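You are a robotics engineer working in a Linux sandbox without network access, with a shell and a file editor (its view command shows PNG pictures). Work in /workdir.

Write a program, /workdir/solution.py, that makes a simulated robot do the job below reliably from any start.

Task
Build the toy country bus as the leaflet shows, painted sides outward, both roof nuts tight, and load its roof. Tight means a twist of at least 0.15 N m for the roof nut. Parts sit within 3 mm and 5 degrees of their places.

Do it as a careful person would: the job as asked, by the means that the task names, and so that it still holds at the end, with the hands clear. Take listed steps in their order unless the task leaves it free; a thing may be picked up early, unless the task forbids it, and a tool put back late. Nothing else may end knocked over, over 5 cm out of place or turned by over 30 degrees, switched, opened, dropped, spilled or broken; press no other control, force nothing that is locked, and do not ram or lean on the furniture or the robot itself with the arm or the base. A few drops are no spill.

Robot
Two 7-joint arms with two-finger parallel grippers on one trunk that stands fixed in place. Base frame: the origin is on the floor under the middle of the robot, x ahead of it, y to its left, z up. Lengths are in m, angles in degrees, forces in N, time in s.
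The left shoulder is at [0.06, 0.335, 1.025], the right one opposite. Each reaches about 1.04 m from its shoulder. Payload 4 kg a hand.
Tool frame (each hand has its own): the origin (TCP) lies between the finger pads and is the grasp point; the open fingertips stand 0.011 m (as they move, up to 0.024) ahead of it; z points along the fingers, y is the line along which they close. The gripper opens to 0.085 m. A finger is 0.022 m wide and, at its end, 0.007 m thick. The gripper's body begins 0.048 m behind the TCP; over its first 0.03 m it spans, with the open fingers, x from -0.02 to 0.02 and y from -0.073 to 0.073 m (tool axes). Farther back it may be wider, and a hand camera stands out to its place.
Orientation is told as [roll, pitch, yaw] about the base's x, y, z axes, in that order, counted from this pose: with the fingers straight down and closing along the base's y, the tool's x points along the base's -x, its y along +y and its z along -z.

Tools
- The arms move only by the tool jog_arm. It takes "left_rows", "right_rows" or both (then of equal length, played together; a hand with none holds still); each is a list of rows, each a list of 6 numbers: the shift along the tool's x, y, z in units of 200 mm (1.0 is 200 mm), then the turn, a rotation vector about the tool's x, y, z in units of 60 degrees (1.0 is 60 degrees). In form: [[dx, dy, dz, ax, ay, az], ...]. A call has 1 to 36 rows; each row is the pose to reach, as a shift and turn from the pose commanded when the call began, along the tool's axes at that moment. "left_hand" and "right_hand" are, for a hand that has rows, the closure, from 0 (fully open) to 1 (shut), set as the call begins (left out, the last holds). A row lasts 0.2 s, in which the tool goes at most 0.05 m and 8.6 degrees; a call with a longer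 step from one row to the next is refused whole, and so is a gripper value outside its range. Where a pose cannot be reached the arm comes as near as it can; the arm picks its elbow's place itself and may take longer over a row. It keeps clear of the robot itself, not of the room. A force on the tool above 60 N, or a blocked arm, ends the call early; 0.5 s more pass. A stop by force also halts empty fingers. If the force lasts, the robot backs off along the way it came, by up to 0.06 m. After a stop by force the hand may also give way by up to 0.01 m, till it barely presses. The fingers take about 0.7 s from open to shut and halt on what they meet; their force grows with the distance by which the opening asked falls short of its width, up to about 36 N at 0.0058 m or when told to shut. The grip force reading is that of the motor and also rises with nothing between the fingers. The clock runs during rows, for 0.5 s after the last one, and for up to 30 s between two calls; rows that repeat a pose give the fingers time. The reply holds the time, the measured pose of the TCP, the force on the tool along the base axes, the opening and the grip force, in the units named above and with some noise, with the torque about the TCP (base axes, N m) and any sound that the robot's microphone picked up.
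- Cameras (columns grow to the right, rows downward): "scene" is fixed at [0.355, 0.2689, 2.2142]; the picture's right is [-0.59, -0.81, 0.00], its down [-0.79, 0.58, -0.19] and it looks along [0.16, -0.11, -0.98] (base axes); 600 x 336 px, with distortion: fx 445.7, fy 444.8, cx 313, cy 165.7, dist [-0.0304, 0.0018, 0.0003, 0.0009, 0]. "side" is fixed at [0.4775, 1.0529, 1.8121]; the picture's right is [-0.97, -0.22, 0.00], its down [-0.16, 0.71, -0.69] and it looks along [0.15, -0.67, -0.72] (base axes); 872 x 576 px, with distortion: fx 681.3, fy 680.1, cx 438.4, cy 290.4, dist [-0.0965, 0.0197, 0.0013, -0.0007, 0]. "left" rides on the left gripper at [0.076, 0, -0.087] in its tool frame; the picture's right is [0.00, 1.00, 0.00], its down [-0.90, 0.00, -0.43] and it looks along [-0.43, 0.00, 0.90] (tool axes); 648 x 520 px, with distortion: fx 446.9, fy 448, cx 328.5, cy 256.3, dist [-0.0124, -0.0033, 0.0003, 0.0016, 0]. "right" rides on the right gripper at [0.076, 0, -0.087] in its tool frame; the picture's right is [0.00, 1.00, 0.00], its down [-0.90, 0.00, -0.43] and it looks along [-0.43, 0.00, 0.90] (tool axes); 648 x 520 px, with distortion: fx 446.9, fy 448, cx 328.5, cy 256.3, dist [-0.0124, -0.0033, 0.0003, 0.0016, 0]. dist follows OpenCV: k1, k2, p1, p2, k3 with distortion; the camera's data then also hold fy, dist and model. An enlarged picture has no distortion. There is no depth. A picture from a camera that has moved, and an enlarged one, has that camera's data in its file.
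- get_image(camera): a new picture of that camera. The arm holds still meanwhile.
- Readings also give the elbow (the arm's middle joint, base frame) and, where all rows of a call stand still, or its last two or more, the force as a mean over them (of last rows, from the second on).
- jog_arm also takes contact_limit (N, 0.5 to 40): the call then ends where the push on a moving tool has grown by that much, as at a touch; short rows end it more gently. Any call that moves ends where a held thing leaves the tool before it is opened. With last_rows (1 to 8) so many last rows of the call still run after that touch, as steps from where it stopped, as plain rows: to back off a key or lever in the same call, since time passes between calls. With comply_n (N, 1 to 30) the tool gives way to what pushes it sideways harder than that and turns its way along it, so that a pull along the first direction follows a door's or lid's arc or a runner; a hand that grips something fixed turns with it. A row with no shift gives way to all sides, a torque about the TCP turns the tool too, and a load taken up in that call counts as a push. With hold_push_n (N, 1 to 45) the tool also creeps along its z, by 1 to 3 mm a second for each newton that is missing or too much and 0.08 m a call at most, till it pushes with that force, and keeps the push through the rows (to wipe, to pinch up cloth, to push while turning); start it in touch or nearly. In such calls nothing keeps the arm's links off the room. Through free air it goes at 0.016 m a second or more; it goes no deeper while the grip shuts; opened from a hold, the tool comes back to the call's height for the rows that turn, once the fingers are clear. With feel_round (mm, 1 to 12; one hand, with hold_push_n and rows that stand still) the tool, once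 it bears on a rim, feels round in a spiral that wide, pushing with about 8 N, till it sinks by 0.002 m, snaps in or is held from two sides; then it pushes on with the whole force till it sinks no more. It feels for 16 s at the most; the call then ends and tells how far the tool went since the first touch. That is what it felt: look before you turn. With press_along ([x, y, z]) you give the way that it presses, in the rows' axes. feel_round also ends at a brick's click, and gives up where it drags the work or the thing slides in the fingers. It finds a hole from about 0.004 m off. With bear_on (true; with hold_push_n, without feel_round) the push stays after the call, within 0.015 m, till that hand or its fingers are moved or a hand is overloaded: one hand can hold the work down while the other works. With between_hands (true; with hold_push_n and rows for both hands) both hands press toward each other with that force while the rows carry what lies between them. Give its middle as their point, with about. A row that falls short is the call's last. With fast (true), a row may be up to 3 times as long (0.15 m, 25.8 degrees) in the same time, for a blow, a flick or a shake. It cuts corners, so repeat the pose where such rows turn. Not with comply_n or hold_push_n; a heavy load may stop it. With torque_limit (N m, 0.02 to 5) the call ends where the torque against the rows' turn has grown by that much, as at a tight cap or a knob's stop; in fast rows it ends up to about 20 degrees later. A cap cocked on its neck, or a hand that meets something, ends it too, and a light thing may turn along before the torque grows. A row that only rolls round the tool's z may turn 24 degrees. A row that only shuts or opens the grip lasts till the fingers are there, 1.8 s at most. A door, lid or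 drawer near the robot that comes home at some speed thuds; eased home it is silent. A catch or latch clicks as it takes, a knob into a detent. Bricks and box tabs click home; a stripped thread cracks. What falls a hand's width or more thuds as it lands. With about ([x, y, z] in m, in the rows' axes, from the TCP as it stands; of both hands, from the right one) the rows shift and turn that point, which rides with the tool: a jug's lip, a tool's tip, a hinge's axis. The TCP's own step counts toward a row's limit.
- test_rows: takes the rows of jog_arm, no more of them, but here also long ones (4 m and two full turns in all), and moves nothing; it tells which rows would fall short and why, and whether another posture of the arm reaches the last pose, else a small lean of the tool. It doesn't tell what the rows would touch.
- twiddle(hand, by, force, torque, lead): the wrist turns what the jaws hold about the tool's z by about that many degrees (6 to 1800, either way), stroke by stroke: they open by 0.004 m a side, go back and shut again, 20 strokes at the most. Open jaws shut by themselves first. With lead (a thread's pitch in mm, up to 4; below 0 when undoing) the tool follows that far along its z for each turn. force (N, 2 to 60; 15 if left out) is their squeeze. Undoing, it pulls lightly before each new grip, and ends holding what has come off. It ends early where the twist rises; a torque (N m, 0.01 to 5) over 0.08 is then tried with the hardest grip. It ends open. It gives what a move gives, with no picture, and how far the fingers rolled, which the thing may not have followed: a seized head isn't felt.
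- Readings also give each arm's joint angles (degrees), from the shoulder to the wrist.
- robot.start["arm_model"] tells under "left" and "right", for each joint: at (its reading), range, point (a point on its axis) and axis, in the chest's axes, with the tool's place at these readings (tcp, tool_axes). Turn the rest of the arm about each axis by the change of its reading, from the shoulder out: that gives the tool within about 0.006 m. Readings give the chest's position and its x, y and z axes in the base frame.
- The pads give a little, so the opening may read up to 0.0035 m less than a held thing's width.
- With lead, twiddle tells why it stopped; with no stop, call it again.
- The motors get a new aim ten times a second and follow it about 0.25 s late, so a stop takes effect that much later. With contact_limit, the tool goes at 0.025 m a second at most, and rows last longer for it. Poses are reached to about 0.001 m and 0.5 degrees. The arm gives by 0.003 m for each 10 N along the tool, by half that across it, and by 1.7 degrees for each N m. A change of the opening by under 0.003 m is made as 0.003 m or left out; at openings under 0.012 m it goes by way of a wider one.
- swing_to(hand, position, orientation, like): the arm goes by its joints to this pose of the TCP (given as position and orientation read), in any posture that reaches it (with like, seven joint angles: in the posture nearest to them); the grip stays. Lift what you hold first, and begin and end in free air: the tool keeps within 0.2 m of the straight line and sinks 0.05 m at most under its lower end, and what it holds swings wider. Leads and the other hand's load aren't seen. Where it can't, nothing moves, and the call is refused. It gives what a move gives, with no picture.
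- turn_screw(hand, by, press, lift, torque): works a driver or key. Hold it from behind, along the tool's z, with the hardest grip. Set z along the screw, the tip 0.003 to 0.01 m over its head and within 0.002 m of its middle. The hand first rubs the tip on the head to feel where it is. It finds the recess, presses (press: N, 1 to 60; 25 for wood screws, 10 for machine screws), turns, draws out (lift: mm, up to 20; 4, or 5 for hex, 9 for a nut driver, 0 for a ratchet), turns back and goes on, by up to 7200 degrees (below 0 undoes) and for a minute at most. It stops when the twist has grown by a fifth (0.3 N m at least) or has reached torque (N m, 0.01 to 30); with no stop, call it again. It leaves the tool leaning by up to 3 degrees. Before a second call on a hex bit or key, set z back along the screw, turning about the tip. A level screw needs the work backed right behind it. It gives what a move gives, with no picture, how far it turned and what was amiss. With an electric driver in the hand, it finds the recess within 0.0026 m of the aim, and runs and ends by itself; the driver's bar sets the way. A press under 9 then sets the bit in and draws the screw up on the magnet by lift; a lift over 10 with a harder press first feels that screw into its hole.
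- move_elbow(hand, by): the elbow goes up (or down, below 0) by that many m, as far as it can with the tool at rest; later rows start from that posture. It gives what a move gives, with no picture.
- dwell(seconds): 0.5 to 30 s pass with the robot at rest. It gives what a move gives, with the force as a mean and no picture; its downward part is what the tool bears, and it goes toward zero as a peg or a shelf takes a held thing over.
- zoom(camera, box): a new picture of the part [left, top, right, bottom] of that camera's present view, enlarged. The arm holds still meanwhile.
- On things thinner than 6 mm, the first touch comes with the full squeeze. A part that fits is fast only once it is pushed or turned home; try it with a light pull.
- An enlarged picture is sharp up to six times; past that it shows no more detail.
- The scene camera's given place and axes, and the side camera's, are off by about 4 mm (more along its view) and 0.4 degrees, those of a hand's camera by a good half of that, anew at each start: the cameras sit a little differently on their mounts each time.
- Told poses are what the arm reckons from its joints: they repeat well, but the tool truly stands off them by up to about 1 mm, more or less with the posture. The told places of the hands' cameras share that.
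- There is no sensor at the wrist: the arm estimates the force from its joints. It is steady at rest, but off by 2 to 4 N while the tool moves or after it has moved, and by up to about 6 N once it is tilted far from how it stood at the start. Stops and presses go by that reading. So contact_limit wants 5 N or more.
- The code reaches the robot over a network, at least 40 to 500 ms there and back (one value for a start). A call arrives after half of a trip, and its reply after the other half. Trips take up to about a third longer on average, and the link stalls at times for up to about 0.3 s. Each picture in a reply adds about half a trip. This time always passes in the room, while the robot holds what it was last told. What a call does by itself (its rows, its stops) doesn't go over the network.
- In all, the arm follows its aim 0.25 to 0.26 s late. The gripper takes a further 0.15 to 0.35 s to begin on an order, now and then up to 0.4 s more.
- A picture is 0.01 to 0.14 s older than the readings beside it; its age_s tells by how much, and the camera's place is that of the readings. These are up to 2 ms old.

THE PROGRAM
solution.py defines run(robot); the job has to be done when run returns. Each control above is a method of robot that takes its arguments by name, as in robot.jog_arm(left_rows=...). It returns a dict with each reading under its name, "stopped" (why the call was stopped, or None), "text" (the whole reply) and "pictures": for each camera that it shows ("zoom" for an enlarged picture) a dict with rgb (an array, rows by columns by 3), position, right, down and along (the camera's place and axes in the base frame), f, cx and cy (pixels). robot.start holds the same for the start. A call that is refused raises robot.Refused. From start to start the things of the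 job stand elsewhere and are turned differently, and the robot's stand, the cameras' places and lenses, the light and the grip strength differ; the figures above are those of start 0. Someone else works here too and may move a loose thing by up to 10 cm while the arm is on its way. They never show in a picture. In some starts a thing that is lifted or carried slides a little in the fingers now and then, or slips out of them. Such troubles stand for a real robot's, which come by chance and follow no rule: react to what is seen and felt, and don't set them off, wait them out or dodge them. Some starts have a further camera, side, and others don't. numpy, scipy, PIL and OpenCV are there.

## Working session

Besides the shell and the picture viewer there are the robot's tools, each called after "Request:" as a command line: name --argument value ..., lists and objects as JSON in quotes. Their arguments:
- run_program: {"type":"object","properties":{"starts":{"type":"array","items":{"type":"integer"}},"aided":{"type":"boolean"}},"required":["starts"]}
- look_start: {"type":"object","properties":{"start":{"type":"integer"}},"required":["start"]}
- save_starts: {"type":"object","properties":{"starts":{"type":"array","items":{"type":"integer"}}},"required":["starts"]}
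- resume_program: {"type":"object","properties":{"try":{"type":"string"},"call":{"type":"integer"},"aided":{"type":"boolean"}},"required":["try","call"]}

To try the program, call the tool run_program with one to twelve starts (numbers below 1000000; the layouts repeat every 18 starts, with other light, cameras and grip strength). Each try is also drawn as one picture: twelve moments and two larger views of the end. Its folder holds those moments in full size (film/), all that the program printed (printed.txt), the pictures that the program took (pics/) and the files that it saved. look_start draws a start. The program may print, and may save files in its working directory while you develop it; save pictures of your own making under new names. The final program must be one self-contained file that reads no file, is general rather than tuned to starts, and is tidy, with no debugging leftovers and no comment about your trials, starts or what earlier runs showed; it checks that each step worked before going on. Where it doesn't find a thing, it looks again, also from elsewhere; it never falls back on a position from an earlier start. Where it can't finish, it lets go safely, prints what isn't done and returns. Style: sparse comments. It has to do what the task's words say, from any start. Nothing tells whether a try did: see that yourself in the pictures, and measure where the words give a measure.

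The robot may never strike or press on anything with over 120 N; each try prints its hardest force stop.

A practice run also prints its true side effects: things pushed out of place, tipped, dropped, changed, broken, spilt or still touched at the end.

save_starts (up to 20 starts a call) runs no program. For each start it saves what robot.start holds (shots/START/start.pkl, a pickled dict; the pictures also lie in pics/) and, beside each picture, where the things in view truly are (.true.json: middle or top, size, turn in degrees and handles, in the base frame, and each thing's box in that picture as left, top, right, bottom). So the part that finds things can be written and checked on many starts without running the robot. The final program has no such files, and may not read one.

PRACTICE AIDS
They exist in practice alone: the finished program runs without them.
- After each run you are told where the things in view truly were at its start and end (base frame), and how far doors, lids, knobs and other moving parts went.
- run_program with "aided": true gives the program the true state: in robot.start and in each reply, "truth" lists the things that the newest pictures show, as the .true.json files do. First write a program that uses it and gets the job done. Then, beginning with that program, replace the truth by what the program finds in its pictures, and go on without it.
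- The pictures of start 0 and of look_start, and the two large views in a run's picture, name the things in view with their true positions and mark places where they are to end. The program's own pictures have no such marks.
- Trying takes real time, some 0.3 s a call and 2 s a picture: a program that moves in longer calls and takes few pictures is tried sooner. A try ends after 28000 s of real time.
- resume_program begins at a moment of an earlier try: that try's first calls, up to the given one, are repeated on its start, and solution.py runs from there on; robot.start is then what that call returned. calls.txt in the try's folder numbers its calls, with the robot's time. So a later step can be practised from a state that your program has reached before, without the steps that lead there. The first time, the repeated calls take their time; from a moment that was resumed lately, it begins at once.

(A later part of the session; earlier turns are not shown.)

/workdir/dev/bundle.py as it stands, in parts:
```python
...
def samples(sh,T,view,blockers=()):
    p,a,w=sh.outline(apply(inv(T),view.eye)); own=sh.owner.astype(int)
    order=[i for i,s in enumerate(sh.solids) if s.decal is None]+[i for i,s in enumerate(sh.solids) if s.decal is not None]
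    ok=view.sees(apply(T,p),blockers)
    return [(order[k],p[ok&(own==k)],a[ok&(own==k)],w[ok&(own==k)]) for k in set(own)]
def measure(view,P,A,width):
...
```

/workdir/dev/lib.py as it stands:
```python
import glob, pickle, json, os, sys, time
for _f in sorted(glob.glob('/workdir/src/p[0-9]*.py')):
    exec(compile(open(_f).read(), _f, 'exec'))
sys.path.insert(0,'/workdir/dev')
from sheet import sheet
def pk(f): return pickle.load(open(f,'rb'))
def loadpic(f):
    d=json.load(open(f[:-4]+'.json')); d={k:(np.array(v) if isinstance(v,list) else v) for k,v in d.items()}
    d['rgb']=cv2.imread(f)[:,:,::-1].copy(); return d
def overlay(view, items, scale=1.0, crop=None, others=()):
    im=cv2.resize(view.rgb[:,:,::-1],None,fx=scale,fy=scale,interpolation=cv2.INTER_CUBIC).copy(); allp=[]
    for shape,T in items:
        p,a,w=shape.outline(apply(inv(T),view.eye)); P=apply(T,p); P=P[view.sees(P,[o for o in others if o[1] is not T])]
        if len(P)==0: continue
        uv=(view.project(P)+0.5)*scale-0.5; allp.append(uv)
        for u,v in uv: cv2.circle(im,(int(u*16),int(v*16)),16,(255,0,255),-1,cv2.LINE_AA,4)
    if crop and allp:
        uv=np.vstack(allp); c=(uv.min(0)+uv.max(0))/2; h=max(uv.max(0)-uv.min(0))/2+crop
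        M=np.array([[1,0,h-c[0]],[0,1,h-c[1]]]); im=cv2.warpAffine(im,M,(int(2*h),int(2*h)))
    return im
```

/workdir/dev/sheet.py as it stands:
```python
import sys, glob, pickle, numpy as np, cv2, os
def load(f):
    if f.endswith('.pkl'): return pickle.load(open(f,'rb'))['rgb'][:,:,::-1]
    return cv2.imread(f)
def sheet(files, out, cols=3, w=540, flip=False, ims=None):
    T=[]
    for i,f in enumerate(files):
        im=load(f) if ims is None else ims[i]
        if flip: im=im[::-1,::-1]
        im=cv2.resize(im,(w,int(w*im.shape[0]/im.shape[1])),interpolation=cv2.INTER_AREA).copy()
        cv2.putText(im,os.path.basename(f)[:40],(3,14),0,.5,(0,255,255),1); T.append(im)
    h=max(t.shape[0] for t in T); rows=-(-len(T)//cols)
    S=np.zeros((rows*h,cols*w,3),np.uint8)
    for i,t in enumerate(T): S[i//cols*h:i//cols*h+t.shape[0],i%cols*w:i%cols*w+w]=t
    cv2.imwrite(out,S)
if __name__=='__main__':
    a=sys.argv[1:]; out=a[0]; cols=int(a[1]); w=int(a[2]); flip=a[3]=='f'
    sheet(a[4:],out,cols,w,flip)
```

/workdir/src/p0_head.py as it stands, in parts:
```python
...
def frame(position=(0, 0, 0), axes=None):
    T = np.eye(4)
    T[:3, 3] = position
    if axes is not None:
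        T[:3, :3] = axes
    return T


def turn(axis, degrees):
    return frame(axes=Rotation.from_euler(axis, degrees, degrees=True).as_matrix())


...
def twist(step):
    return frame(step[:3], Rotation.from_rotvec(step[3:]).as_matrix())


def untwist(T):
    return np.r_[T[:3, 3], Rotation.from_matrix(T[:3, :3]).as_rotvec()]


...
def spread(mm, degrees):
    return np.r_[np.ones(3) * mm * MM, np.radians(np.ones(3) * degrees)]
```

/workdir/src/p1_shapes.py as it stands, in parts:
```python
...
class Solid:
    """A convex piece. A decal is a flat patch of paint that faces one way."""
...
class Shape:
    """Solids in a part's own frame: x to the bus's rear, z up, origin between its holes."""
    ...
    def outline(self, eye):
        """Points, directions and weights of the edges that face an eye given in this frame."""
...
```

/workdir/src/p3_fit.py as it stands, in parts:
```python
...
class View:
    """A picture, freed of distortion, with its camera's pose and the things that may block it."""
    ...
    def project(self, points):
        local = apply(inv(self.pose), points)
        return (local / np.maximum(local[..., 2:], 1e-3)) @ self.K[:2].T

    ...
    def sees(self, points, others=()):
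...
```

View /workdir/v/a.png

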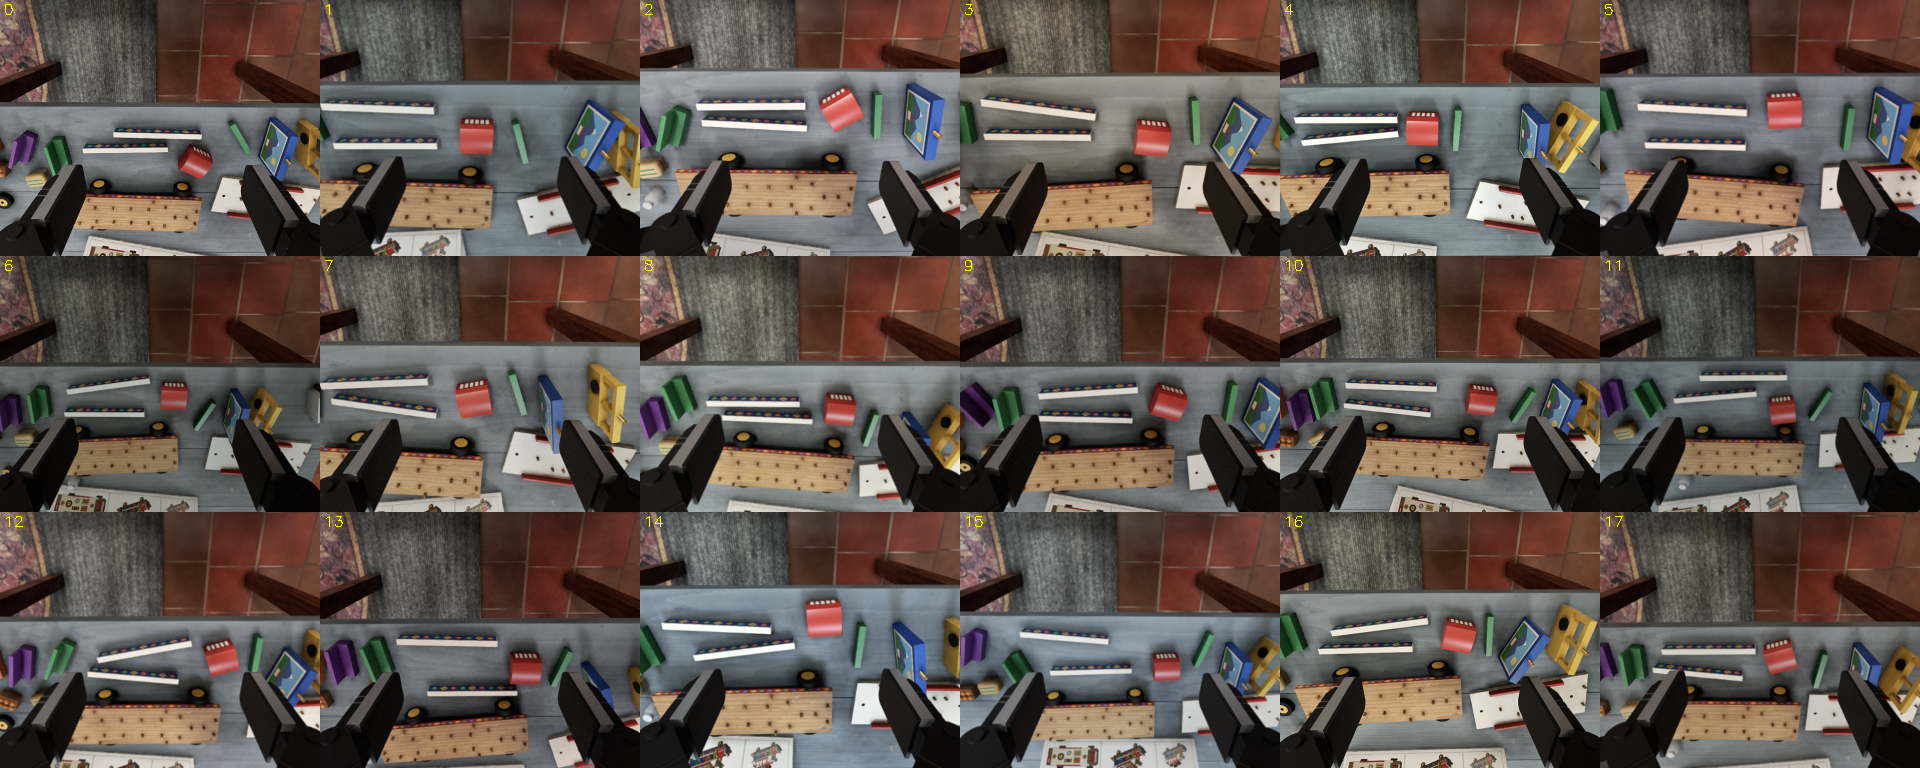

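```bash
cd /workdir/dev; python3 - <<'EOF'
from lib import *
def tool(s,h): return frame(s[h+'_position'],Rotation.from_euler('xyz',s[h+'_orientation'],degrees=True).as_matrix()@np.diag([-1,1,-1]))
for f in sorted(glob.glob('/workdir/runs/004_start0/*_full.pkl')+glob.glob('/workdir/runs/004_start0/A_ch*.pkl')):
    p=pk(f); h='right' if '/G' in f else 'left'; V=View(p); X=inv(tool(p['state'],h))@V.told
    print(f[-12:],(X[:3,3]*1e3).round(2),Rotation.from_matrix(X[:3,:3]).as_euler('zyx',degrees=True).round(2), p['position'], p['right'], p['state'][h+'_orientation'])
A=[]
for i in range(18):
    s=pk(f'/workdir/shots/{i}/start.pkl')
    for h in HANDS:
        X=inv(tool(s,h))@View(s['pictures'][h]).told; A.append(np.r_[X[:3,3]*1e3,Rotation.from_matrix(X[:3,:3]).as_euler('zyx',degrees=True)])
A=np.array(A); print(A.mean(0),A.std(0))
s=pk('/workdir/shots/7/start.pkl'); im=View(s['pictures']['left']).rgb[290:520,:,::-1]
im=cv2.resize(((im/255.)**0.6*255).astype(np.uint8),None,fx=3,fy=3,interpolation=cv2.INTER_CUBIC); cv2.imwrite('/workdir/v/a.png',im)
EOF
```

```text
Traceback (most recent call last):
  File "<stdin>", line 4, in <module>
KeyError: 'state'
```

View /workdir/v/a.png

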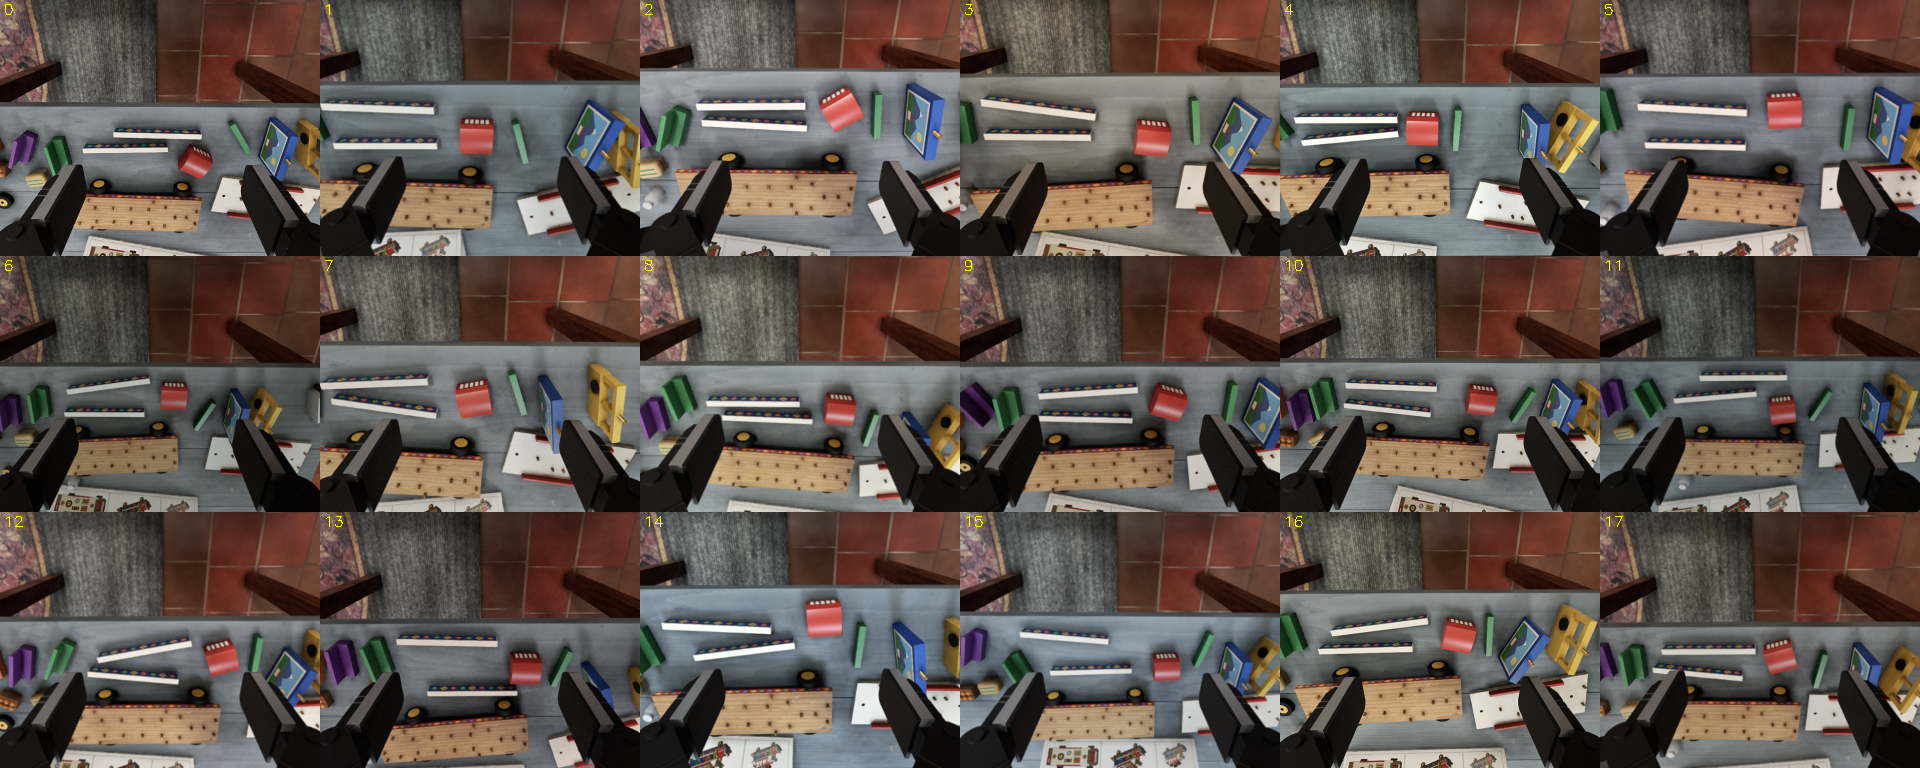

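```bash
cd /workdir/dev; cat >> lib.py <<'EOF'
def tool(s,h): return frame(s[h+'_position'],Rotation.from_euler('xyz',s[h+'_orientation'],degrees=True).as_matrix()@np.diag([-1,1,-1]))
EOF
python3 - <<'EOF'
from lib import *
for f in sorted(glob.glob('/workdir/runs/009_start0/*.pkl')+glob.glob('/workdir/runs/006_start0/*_held.pkl')):
    p=pk(f)
    if 'state' not in p: continue
    V=View(p); h=min(HANDS,key=lambda h:np.linalg.norm(V.eye-p['state'][h+'_position'])); X=inv(tool(p['state'],h))@V.told
    print(f[-14:],h,(X[:3,3]*1e3).round(2),Rotation.from_matrix(X[:3,:3]).as_euler('zyx',degrees=True).round(2), p['position'], p['right'], p['state'][h+'_orientation'])
A=[]
for i in range(18):
    s=pk(f'/workdir/shots/{i}/start.pkl')
    for h in HANDS:
        X=inv(tool(s,h))@View(s['pictures'][h]).told; A.append(np.r_[X[:3,3]*1e3,Rotation.from_matrix(X[:3,:3]).as_euler('zyx',degrees=True)])
A=np.array(A); print(A.mean(0),A.std(0))
s=pk('/workdir/shots/7/start.pkl'); im=View(s['pictures']['left']).rgb[290:520,:,::-1]
im=cv2.resize(((im/255.)**0.6*255).astype(np.uint8),None,fx=3,fy=3,interpolation=cv2.INTER_CUBIC); cv2.imwrite('/workdir/v/a.png',im)
EOF
```

```text
onnet_held.pkl left [ 75.56   0.27 -86.8 ] [ 89.99 -25.43   0.14] [0.7119 0.1889 0.8651] [-4.709e-01 -8.822e-01 -7.000e-04] [0.1, 0.0, 151.9]
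crest_held.pkl left [ 7.533e+01 -4.000e-02 -8.704e+01] [ 8.997e+01 -2.538e+01  5.000e-02] [0.6479 0.3615 0.8558] [ 0.5582 -0.8297 -0.0063] [-0.3, 0.2, -146.1]
rille_held.pkl left [ 75.52   0.09 -86.97] [ 9.000e+01 -2.538e+01  2.000e-02] [0.6656 0.5145 0.8773] [ 0.0715 -0.9975 -0.0038] [-0.2, 0.1, -175.9]
adder_held.pkl right [ 76.49  -0.22 -86.8 ] [ 9.002e+01 -2.541e+01  8.000e-02] [ 0.6443 -0.3654  0.9344] [ 0.0694 -0.9976 -0.003 ] [-0.1, 0.0, -176.0]
/sack_held.pkl right [ 76.87  -0.29 -86.73] [ 8.998e+01 -2.547e+01  1.000e-02] [ 0.7713 -0.1316  0.863 ] [ 0.1585 -0.9874 -0.0038] [-0.2, 0.2, -170.9]
creen_held.pkl left [ 7.554e+01  2.000e-02 -8.677e+01] [ 89.96 -25.44   0.1 ] [0.6705 0.4787 0.92  ] [ 0.229  -0.9734 -0.0021] [0.0, 0.1, -166.8]
/seat_held.pkl right [ 76.6   -0.13 -86.9 ] [ 9.002e+01 -2.537e+01  5.000e-02] [ 0.6564 -0.2837  0.8845] [ 0.2921 -0.9563  0.001 ] [0.1, -0.3, -163.0]
/tail_held.pkl left [ 7.528e+01 -3.000e-02 -8.690e+01] [ 89.94 -25.45   0.1 ] [0.6672 0.379  0.9197] [-7.060e-02 -9.975e-01 -4.000e-04] [0.1, 0.0, 175.9]
tart0/held.pkl right [ 76.12  -0.79 -86.36] [ 90.02 -25.43   0.1 ] [ 0.6299 -0.1703  0.9078] [-0.4364 -0.8997 -0.0016] [0.0, 25.1, 154.1]
art0/hover.pkl right [ 76.21  -0.46 -86.5 ] [ 9.001e+01 -2.542e+01  7.000e-02] [0.7971 0.0243 0.9721] [-0.0391 -0.9992 -0.0027] [-0.1, 25.0, 177.7]
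art0/pinch.pkl right [ 76.13  -0.42 -86.4 ] [ 9.008e+01 -2.544e+01  9.000e-02] [0.7802 0.0977 0.9272] [-0.0401 -0.9992 -0.003 ] [-0.1, 25.4, 177.7]
rt0/pinch2.pkl right [ 76.65  -0.74 -86.46] [ 9.006e+01 -2.545e+01  6.000e-02] [0.7554 0.098  0.9255] [-0.0403 -0.9992 -0.0057] [-0.3, 24.9, 177.6]
rt0/placed.pkl right [ 76.19  -0.6  -86.51] [ 90.02 -25.37   0.11] [0.7986 0.0252 1.0086] [-3.870e-02 -9.992e-01 -2.000e-04] [0.1, 25.0, 177.8]
[ 7.57871069e+01 -9.87702265e-02 -8.67403595e+01  8.99989647e+01
 -2.54834552e+01  1.04130770e-02] [0.60812311 0.55225795 0.2633307  0.04283845 0.04222846 0.06208826]
```

View /workdir/v/a.png

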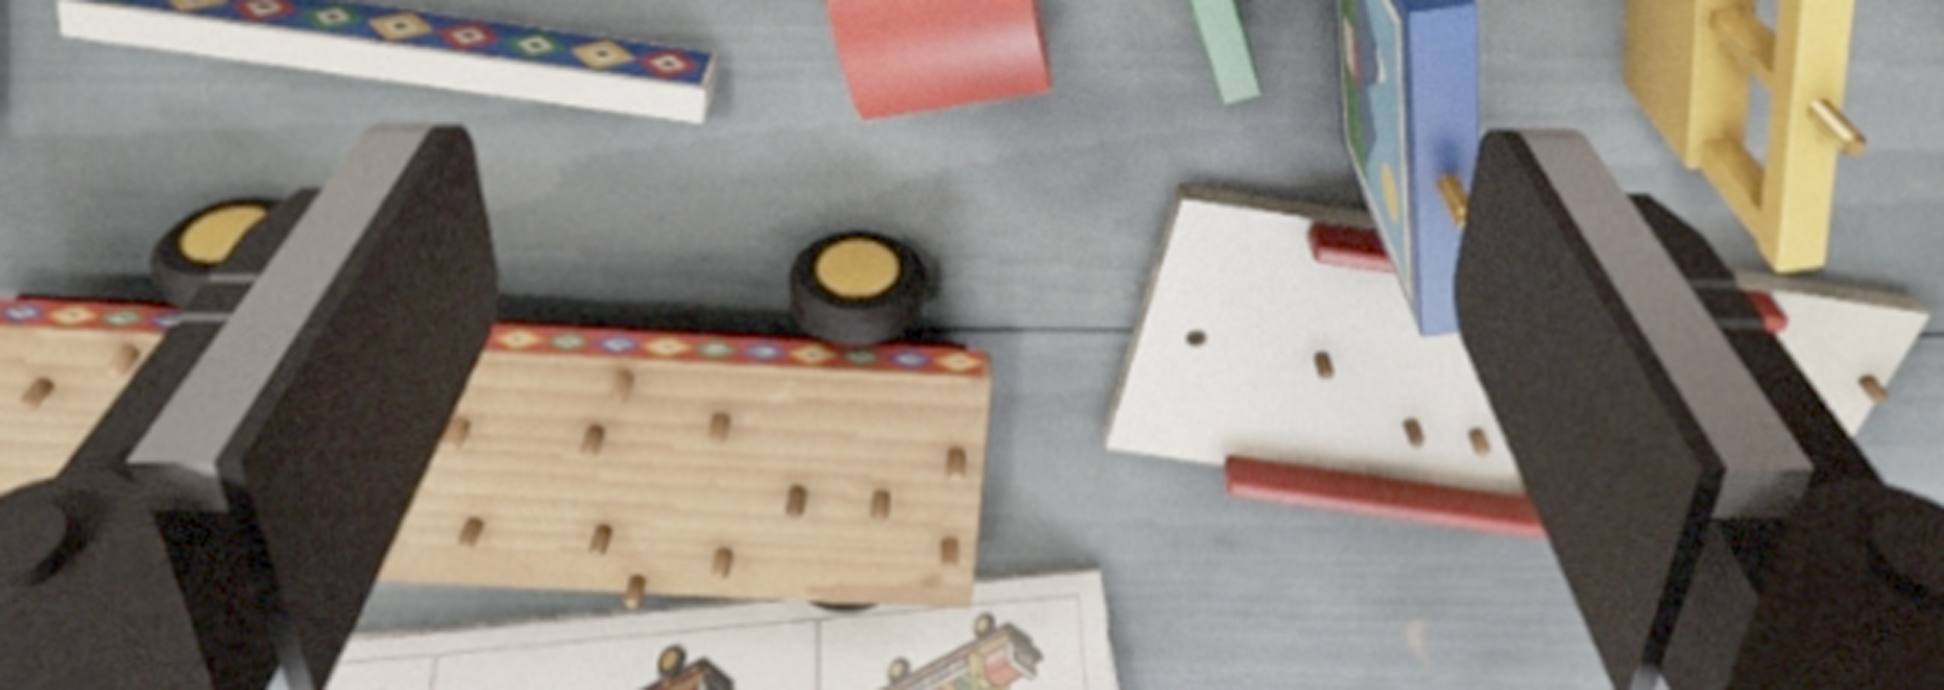

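```bash
cd /workdir/dev; cat > t2.py <<'EOF'
from lib import *
from bundle import morph, samples, measure
NOM=frame(np.array([75.8,0,-86.75])*MM)@turn('y',-25.48)@turn('z',90)
def pad(y,paint,back=-26.5,tip=11,r=4.0,w=11):
    prof=[(w,back),(w,tip-r),(w-0.3*r,tip-0.3*r),(w-r,tip)]
    return Solid([(s*x,v,z) for x,z in prof for s in(-1,1) for v in y],paint)
h=42.5
sol=[pad((h,h+1.3),'black'),pad((h+1.3,h+7.5),'grey'),pad((-h-1.3,-h),'black'),pad((-h-7.5,-h-1.3),'grey')]
sh=Shape(sol,1.5)
Vs=[];Ts=[]
for i in range(18):
    s=pk(f'/workdir/shots/{i}/start.pkl')
    for hd in HANDS:
        V=View(s['pictures'][hd]); V.pose=NOM.copy(); Vs.append(V)
        T,q=fit(sh,np.eye(4),[V],spread(1.6,0.25)); Ts.append(T)
        V.pose=inv(T)@NOM
        if i<3: print(i,hd,(untwist(inv(NOM)@V.pose)*[1e3,1e3,1e3,57.3,57.3,57.3]).round(2),round(q,2))
A=np.array([untwist(T) for T in Ts])*[1e3,1e3,1e3,57.3,57.3,57.3]; print(A.mean(0).round(2),A.std(0).round(2))
# mean residual per solid face
for it in range(4):
    H=np.eye(24)/(1e-3)**2; b=np.zeros(24)
    for V in Vs:
        for i,p,a,w in samples(sh,np.eye(4),V):
            if not len(p): continue
            px,nn,miss,tr=measure(V,p,a,1.5)
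            S=np.stack([((V.project(p+1e-5*e)-px)*nn).sum(1)/1e-5 for e in np.eye(3)],1)
            lo,hi=sol[i].points.min(0),sol[i].points.max(0); f=(p-lo)/(hi-lo); J=np.zeros((len(p),24)); J[:,6*i:6*i+3]=S*(1-f); J[:,6*i+3:6*i+6]=S*f
            H+=J.T@(J*(tr*w)[:,None]); b+=J.T@(tr*w*miss)
    d=np.linalg.solve(H,b).reshape(4,6); print((d*1e3).round(2)); break
ims=[overlay(V,[(sh,np.eye(4))],2.5)[750:] for V in Vs[:3]]
sheet('abc','/workdir/v/a.png',1,1620,ims=ims)
EOF
python3 t2.py
```

```text
0 left [-1.19 -1.32  2.62 -0.03  0.18 -0.23] 0.91
0 right [ 0.06  0.96  1.91  0.08  0.04 -0.05] 0.87
1 left [ 0.57  2.52 -0.58 -0.01 -0.02 -0.02] 0.82
1 right [ 2.8   1.58  1.44 -0.06 -0.01 -0.09] 0.8
2 left [-2.14  0.03 -3.49  0.09  0.2  -0.11] 0.83
2 right [-1.19  0.78  1.31  0.04  0.1  -0.07] 0.85
[ 1.06 -0.18 -0.3   0.08 -0.05  0.05] [1.44 1.34 2.14 0.09 0.07 0.12]
[[ 0.29 -0.07  0.06 -0.07  0.08 -0.29]
 [ 0.19 -0.02 -0.09  0.05 -0.12 -0.52]
 [ 0.2  -0.15  0.17 -0.17  0.01 -0.23]
 [ 0.15  0.1  -0.09  0.03  0.01 -0.49]]
```

View /workdir/v/a.png

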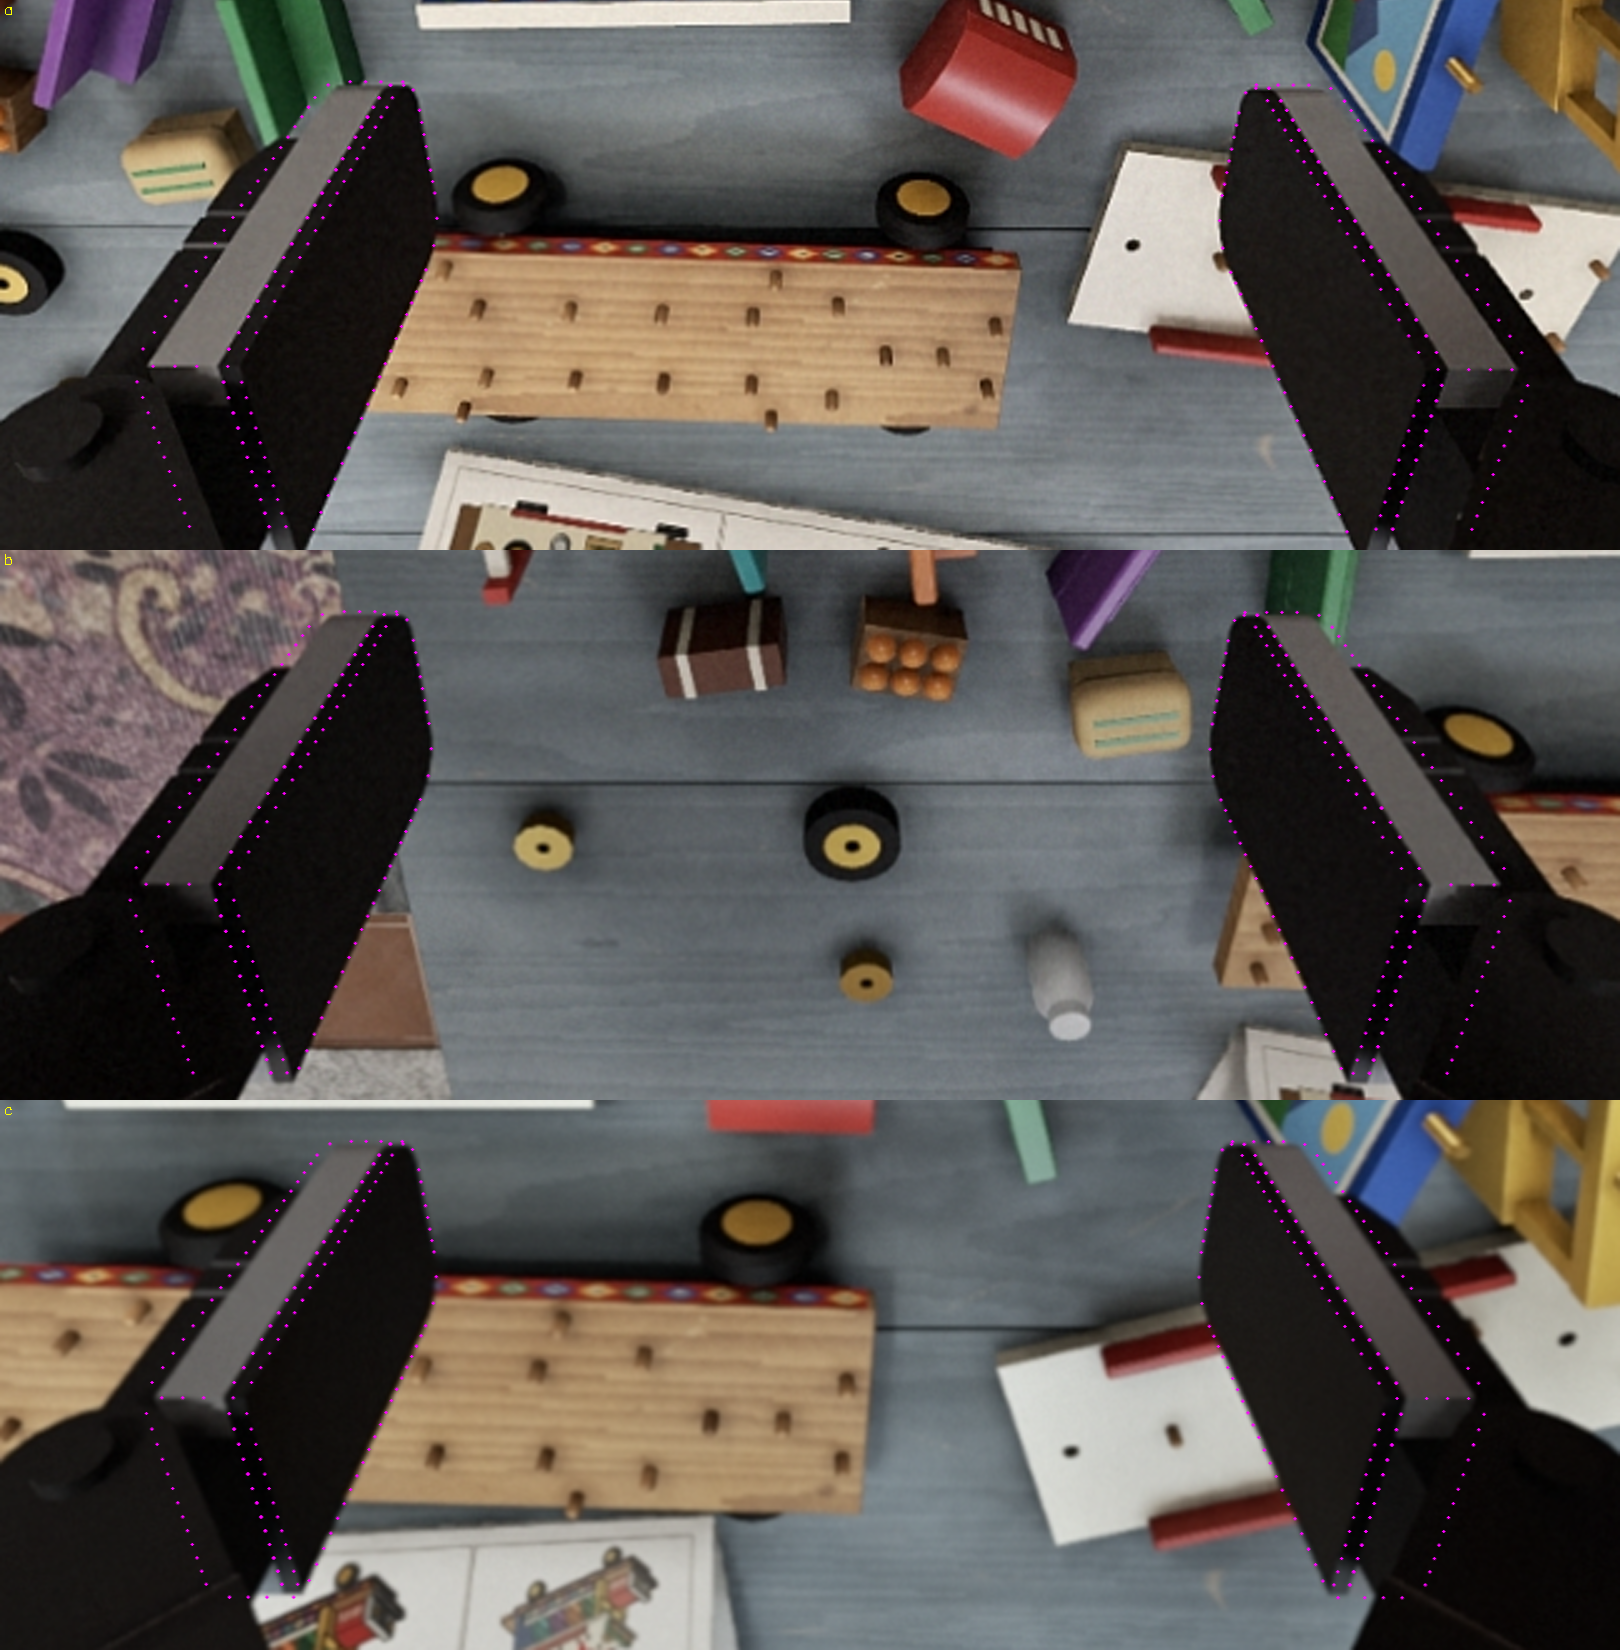

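```bash
cd /workdir/dev; cat > t3.py <<'EOF'
from lib import *
from bundle import morph, samples, measure
NOM=frame(np.array([75.8,0,-86.75])*MM)@turn('y',-25.48)@turn('z',90)
def make(v):
    h,y1,y2,back,tip,w,r=v
    def pad(y,paint):
        prof=[(w,back),(w,tip-r),(w-0.134*r,tip-0.5*r),(w-0.5*r,tip-0.134*r),(w-r,tip)]
        return Solid([(s*x,u,z) for x,z in prof for s in(-1,1) for u in y],paint)
    return Shape([pad((h,h+y1),'black'),pad((h+y1,h+y2),'grey'),pad((-h-y1,-h),'black'),pad((-h-y2,-h-y1),'grey')],1.5)
v=np.array([42.6,1.6,6.7,-26.5,10.8,11,4.0])
Vs=[]
for i in range(18):
    s=pk(f'/workdir/shots/{i}/start.pkl')
    for hd in HANDS:
        V=View(s['pictures'][hd]); V.pose=NOM.copy(); Vs.append(V)
sh=make(v); M=[]
for V in Vs:
    T,q=fit(sh,np.eye(4),[V],spread(1.8,0.25)); M.append(untwist(T))
M=np.array(M); sg=np.r_[1.5e-3,1.5e-3,2e-3,np.radians([.2,.2,.2])]
for it in range(6):
    sh=make(v); N=7+6*36; H=np.zeros((N,N)); b=np.zeros(N); H[:7,:7]=np.diag(1/np.array([.05,1,1,1,1,1,.001])**2); b[0]-=(v[0]-42.6)/.05**2
    dsh=[make(v+0.01*e) for e in np.eye(7)]
    D=[(d.edge[:,:3]-sh.edge[:,:3])/0.01 if d.edge.shape==sh.edge.shape else None for d in dsh]
    for k,V in enumerate(Vs):
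        T=twist(M[k]); V.pose=inv(T)@NOM
        p,a,w=sh.outline(V.eye); ok=V.sees(p); p,a,w=p[ok],a[ok],w[ok]
        px,nn,miss,tr=measure(V,p,a,1.5 if it<3 else 1.0)
        S=np.stack([((V.project(p+1e-5*e)-px)*nn).sum(1)/1e-5 for e in np.eye(3)],1)
        y=np.abs(p[:,1])/MM; sy=np.sign(p[:,1]); z=p[:,2]/MM
        J=np.zeros((len(p),N)); J[:,0]=S[:,1]*sy; J[:,1]=S[:,1]*sy*(abs(y-v[0]-v[1])<.05); J[:,2]=S[:,1]*sy*(abs(y-v[0]-v[2])<.05)
        J[:,3]=S[:,2]*(z<v[3]+.05); J[:,4]=S[:,2]*(z>v[4]-v[6]-.05); J[:,5]=S[:,0]*np.sign(p[:,0]); J[:,:7]*=MM
        J[:,7+6*k:13+6*k]=np.c_[S,np.cross(p,S)]
        ww=tr*w/1.5**2; H+=J.T@(J*ww[:,None]); b+=J.T@(ww*miss)
        i=np.arange(7+6*k,13+6*k); H[i,i]+=1/sg**2; b[i]-=M[k]/sg**2
    d=np.linalg.solve(H,b); v=v+d[:7]; M=M+d[7:].reshape(-1,6)
    A=M*[1e3,1e3,1e3,57.3,57.3,57.3]; print(v.round(2),A.mean(0).round(2),A.std(0).round(2))
for k in range(2): print((untwist(inv(NOM)@inv(twist(M[k]))@NOM)*[1e3,1e3,1e3,57.3,57.3,57.3]).round(2))
print(A[0::2].mean(0).round(2),A[1::2].mean(0).round(2)); print(A[:,0].round(1))
EOF
python3 t3.py
```

```text
[ 42.64   1.52   6.68 -26.43  10.66  10.85   4.  ] [ 0.76 -0.18 -0.01  0.06 -0.02  0.04] [1.44 1.33 2.21 0.1  0.06 0.12]
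[ 42.64   1.51   6.67 -26.43  10.62  10.83   4.  ] [ 0.79 -0.17 -0.    0.05 -0.01  0.04] [1.44 1.33 2.21 0.1  0.06 0.12]
[ 42.64   1.51   6.67 -26.43  10.61  10.83   4.  ] [ 0.79 -0.17 -0.    0.05 -0.01  0.04] [1.44 1.33 2.21 0.1  0.06 0.12]
[ 42.64   1.51   6.69 -26.44  10.62  10.83   4.  ] [ 0.79 -0.17 -0.    0.05 -0.01  0.04] [1.44 1.34 2.21 0.1  0.06 0.12]
[ 42.64   1.51   6.7  -26.45  10.62  10.82   4.  ] [ 0.79 -0.17 -0.    0.05 -0.01  0.04] [1.44 1.34 2.22 0.1  0.06 0.12]
[ 42.64   1.51   6.71 -26.45  10.62  10.82   4.  ] [ 0.79 -0.17 -0.    0.05 -0.01  0.04] [1.45 1.34 2.22 0.1  0.06 0.12]
[-1.11 -1.45  2.16 -0.05  0.15 -0.19]
[ 0.05  0.68  1.47 -0.01  0.05 -0.04]
[ 0.86 -0.13 -0.23  0.07 -0.02  0.05] [ 0.71 -0.22  0.22  0.04 -0.01  0.04]
[-0.3  1.3  1.8  1.9 -1.9  0.9  1.4 -0.8  0.1 -0.6 -1.   1.3  0.4  2.8
  1.5 -0.2  2.  -0.7  3.4 -0.3  3.2 -0.2 -0.8  1.8  1.1  2.6  1.8  1.2
  2.9 -1.3  0.5  2.5 -0.8  2.3  0.1 -1.7]
```

```bash
cd /workdir/dev; python3 - <<'EOF'
from lib import *
s=pk('/workdir/shots/0/start.pkl'); m=s['arm_model']
for h in HANDS:
    print(h, {k:v for k,v in m[h].items() if k!='joints'})
    for j in m[h].get('joints',[]): print('  ',j)
for i in range(18):
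    s=pk(f'/workdir/shots/{i}/start.pkl'); t=json.load(open(f'/workdir/shots/{i}/pics/000_scene.true.json'))['things']
    c=[x for x in t if x['name']=='bus chassis'][0]; r=[x for x in t if x['name']=='bus roof'][0]
    print(i,s['chest position'],c['centre'],c['yaw'],c['foot_top_z'],r['centre'][:2],r['yaw'],len(t),s['left_position'],s['right_position'],s['right_orientation'])
EOF
```

```text
left {'at': [-2.85, 18.14, -39.81, 81.05, 11.56, 84.92, 143.41], 'range': [[-175.0, 175.0], [-126.0, 126.0], [-175.0, 175.0], [2.0, 145.0], [-175.0, 175.0], [-117.0, 117.0], [-175.0, 175.0]], 'point': [[0.06, 0.33, -0.1284], [0.0597, 0.3354, 0.0], [0.1248, 0.345, 0.1999], [0.1866, 0.3432, 0.4011], [0.3498, 0.2144, 0.384], [0.4344, 0.1514, 0.3746], [0.4344, 0.1513, 0.2071]], 'axis': [[0.0, 0.0, -1.0], [-0.0497, 0.9988, 0.0], [0.311, 0.0155, 0.9503], [0.5694, 0.7975, -0.1994], [0.8001, -0.5934, -0.0884], [0.5957, 0.8032, 0.0003], [0.0002, 0.0002, -1.0]], 'slides': [False, False, False, False, False, False, False], 'tcp': [0.4344, 0.1514, 0.0651], 'tool_axes': [[-1.0, -0.0005, -0.0002], [-0.0005, 1.0, 0.0002], [0.0002, 0.0002, -1.0]]}
right {'at': [-37.06, 32.51, -74.75, 87.55, 31.42, 83.87, 141.25], 'range': [[-175.0, 175.0], [-126.0, 126.0], [-175.0, 175.0], [2.0, 145.0], [-175.0, 175.0], [-117.0, 117.0], [-175.0, 175.0]], 'point': [[0.06, -0.33, -0.1284], [0.0568, -0.3343, 0.0], [0.1431, -0.4075, 0.1774], [0.2302, -0.4712, 0.3581], [0.3889, -0.3371, 0.3395], [0.471, -0.2711, 0.3284], [0.4711, -0.2709, 0.1609]], 'axis': [[0.0, 0.0, 1.0], [0.6027, 0.798, 0.0], [-0.4288, 0.3239, -0.8433], [-0.4907, 0.7003, 0.5184], [-0.7761, -0.6217, 0.1053], [-0.6252, 0.7805, 0.0], [-0.0012, -0.0009, 1.0]], 'slides': [False, False, False, False, False, False, False], 'tcp': [0.4712, -0.2707, 0.0189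], 'tool_axes': [[-1.0, 0.001, -0.0012], [0.001, 1.0, 0.0009], [0.0012, 0.0009, -1.0]]}
0 [0.0001, -0.0001, 1.0247] [0.777, 0.073, 0.769] -92.0 [0.74, 0.799] [0.772, 0.416] -99.0 16 [0.4345, 0.1513, 1.0898] [0.4712, -0.2708, 1.0437] [0.1, -0.1, -0.1]
1 [-0.0001, -0.0, 1.0248] [0.745, 0.065, 0.769] -92.0 [0.74, 0.799] [0.78, 0.429] -72.0 16 [0.4984, 0.216, 1.0119] [0.4885, -0.2376, 1.0325] [0.0, 0.0, 0.0]
2 [0.0, 0.0, 1.0247] [0.748, 0.086, 0.769] -90.0 [0.74, 0.799] [0.798, 0.439] -61.0 16 [0.5213, 0.1542, 1.0257] [0.3008, -0.5804, 1.073] [-0.1, 0.0, 0.0]
3 [0.0001, -0.0001, 1.025] [0.765, 0.065, 0.769] -86.0 [0.74, 0.799] [0.753, 0.422] -93.0 16 [0.5137, 0.1774, 1.0151] [0.4313, -0.1603, 1.1117] [0.0, 0.0, 0.0]
4 [0.0001, -0.0001, 1.0248] [0.731, 0.081, 0.769] -88.0 [0.74, 0.799] [0.809, 0.429] -103.0 16 [0.4904, 0.2346, 1.0353] [0.5038, -0.2039, 1.0417] [0.0, 0.0, 0.0]
5 [-0.0001, 0.0001, 1.0249] [0.753, 0.087, 0.769] -95.0 [0.74, 0.799] [0.751, 0.436] -86.0 16 [0.5128, 0.1798, 1.025] [0.49, -0.2355, 1.0213] [0.0, -0.1, -0.1]
6 [-0.0001, -0.0001, 1.0249] [0.74, 0.067, 0.769] -86.0 [0.74, 0.799] [0.773, 0.447] -95.0 16 [0.4177, 0.1924, 1.1076] [0.4094, -0.21, 1.1092] [0.0, -0.1, -0.1]
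7 [-0.0001, -0.0001, 1.0247] [0.767, 0.062, 0.769] -94.0 [0.74, 0.799] [0.768, 0.412] -100.0 16 [0.493, 0.2298, 1.0148] [0.4008, -0.2258, 1.1063] [0.0, -0.1, 0.0]
8 [-0.0001, -0.0001, 1.0248] [0.75, 0.08, 0.769] -95.0 [0.74, 0.799] [0.814, 0.412] -84.0 16 [0.4388, 0.1393, 1.0533] [0.4792, -0.2565, 1.0434] [0.0, 0.0, -0.1]
9 [0.0, -0.0001, 1.0248] [0.736, 0.064, 0.769] -86.0 [0.74, 0.799] [0.763, 0.409] -79.0 16 [0.4425, 0.1242, 1.04] [0.4098, -0.2081, 1.0809] [0.1, 0.0, 0.0]
10 [-0.0, -0.0, 1.0246] [0.738, 0.086, 0.769] -94.0 [0.74, 0.799] [0.752, 0.413] -91.0 16 [0.4337, 0.1519, 1.0809] [0.4185, -0.1913, 1.0774] [0.0, 0.0, -0.1]
11 [0.0, 0.0, 1.0247] [0.755, 0.089, 0.769] -91.0 [0.74, 0.799] [0.759, 0.438] -86.0 16 [0.4322, 0.157, 1.102] [0.4987, -0.2154, 1.0077] [0.1, 0.0, 0.0]
12 [-0.0001, 0.0001, 1.0248] [0.744, 0.073, 0.769] -89.0 [0.74, 0.799] [0.763, 0.455] -87.0 16 [0.4432, 0.1222, 1.049] [0.5007, -0.212, 1.0463] [0.0, -0.1, -0.1]
13 [-0.0, -0.0, 1.0247] [0.779, 0.06, 0.769] -83.0 [0.74, 0.799] [0.83, 0.43] -70.0 16 [0.4414, 0.129, 1.0402] [0.4636, -0.2833, 1.0272] [0.0, 0.0, 0.0]
14 [-0.0001, 0.0001, 1.0248] [0.754, 0.075, 0.769] -88.0 [0.74, 0.799] [0.767, 0.425] -91.0 16 [0.511, 0.1857, 1.0232] [0.4686, -0.2756, 1.0817] [0.0, -0.1, 0.0]
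15 [-0.0002, 0.0001, 1.0246] [0.78, 0.058, 0.769] -87.0 [0.74, 0.799] [0.787, 0.436] -85.0 16 [0.4365, 0.1458, 1.0967] [0.4343, -0.1503, 1.0944] [0.0, 0.0, 0.0]
16 [0.0, 0.0, 1.0247] [0.74, 0.09, 0.769] -86.0 [0.74, 0.799] [0.777, 0.418] -78.0 16 [0.4985, 0.216, 1.0591] [0.4204, -0.1857, 1.104] [0.0, 0.0, 0.0]
17 [-0.0001, -0.0, 1.0249] [0.727, 0.08, 0.769] -91.0 [0.74, 0.799] [0.74, 0.403] -90.0 16 [0.4287, 0.167, 1.0558] [0.4707, -0.272, 1.051] [0.0, 0.0, 0.0]
```

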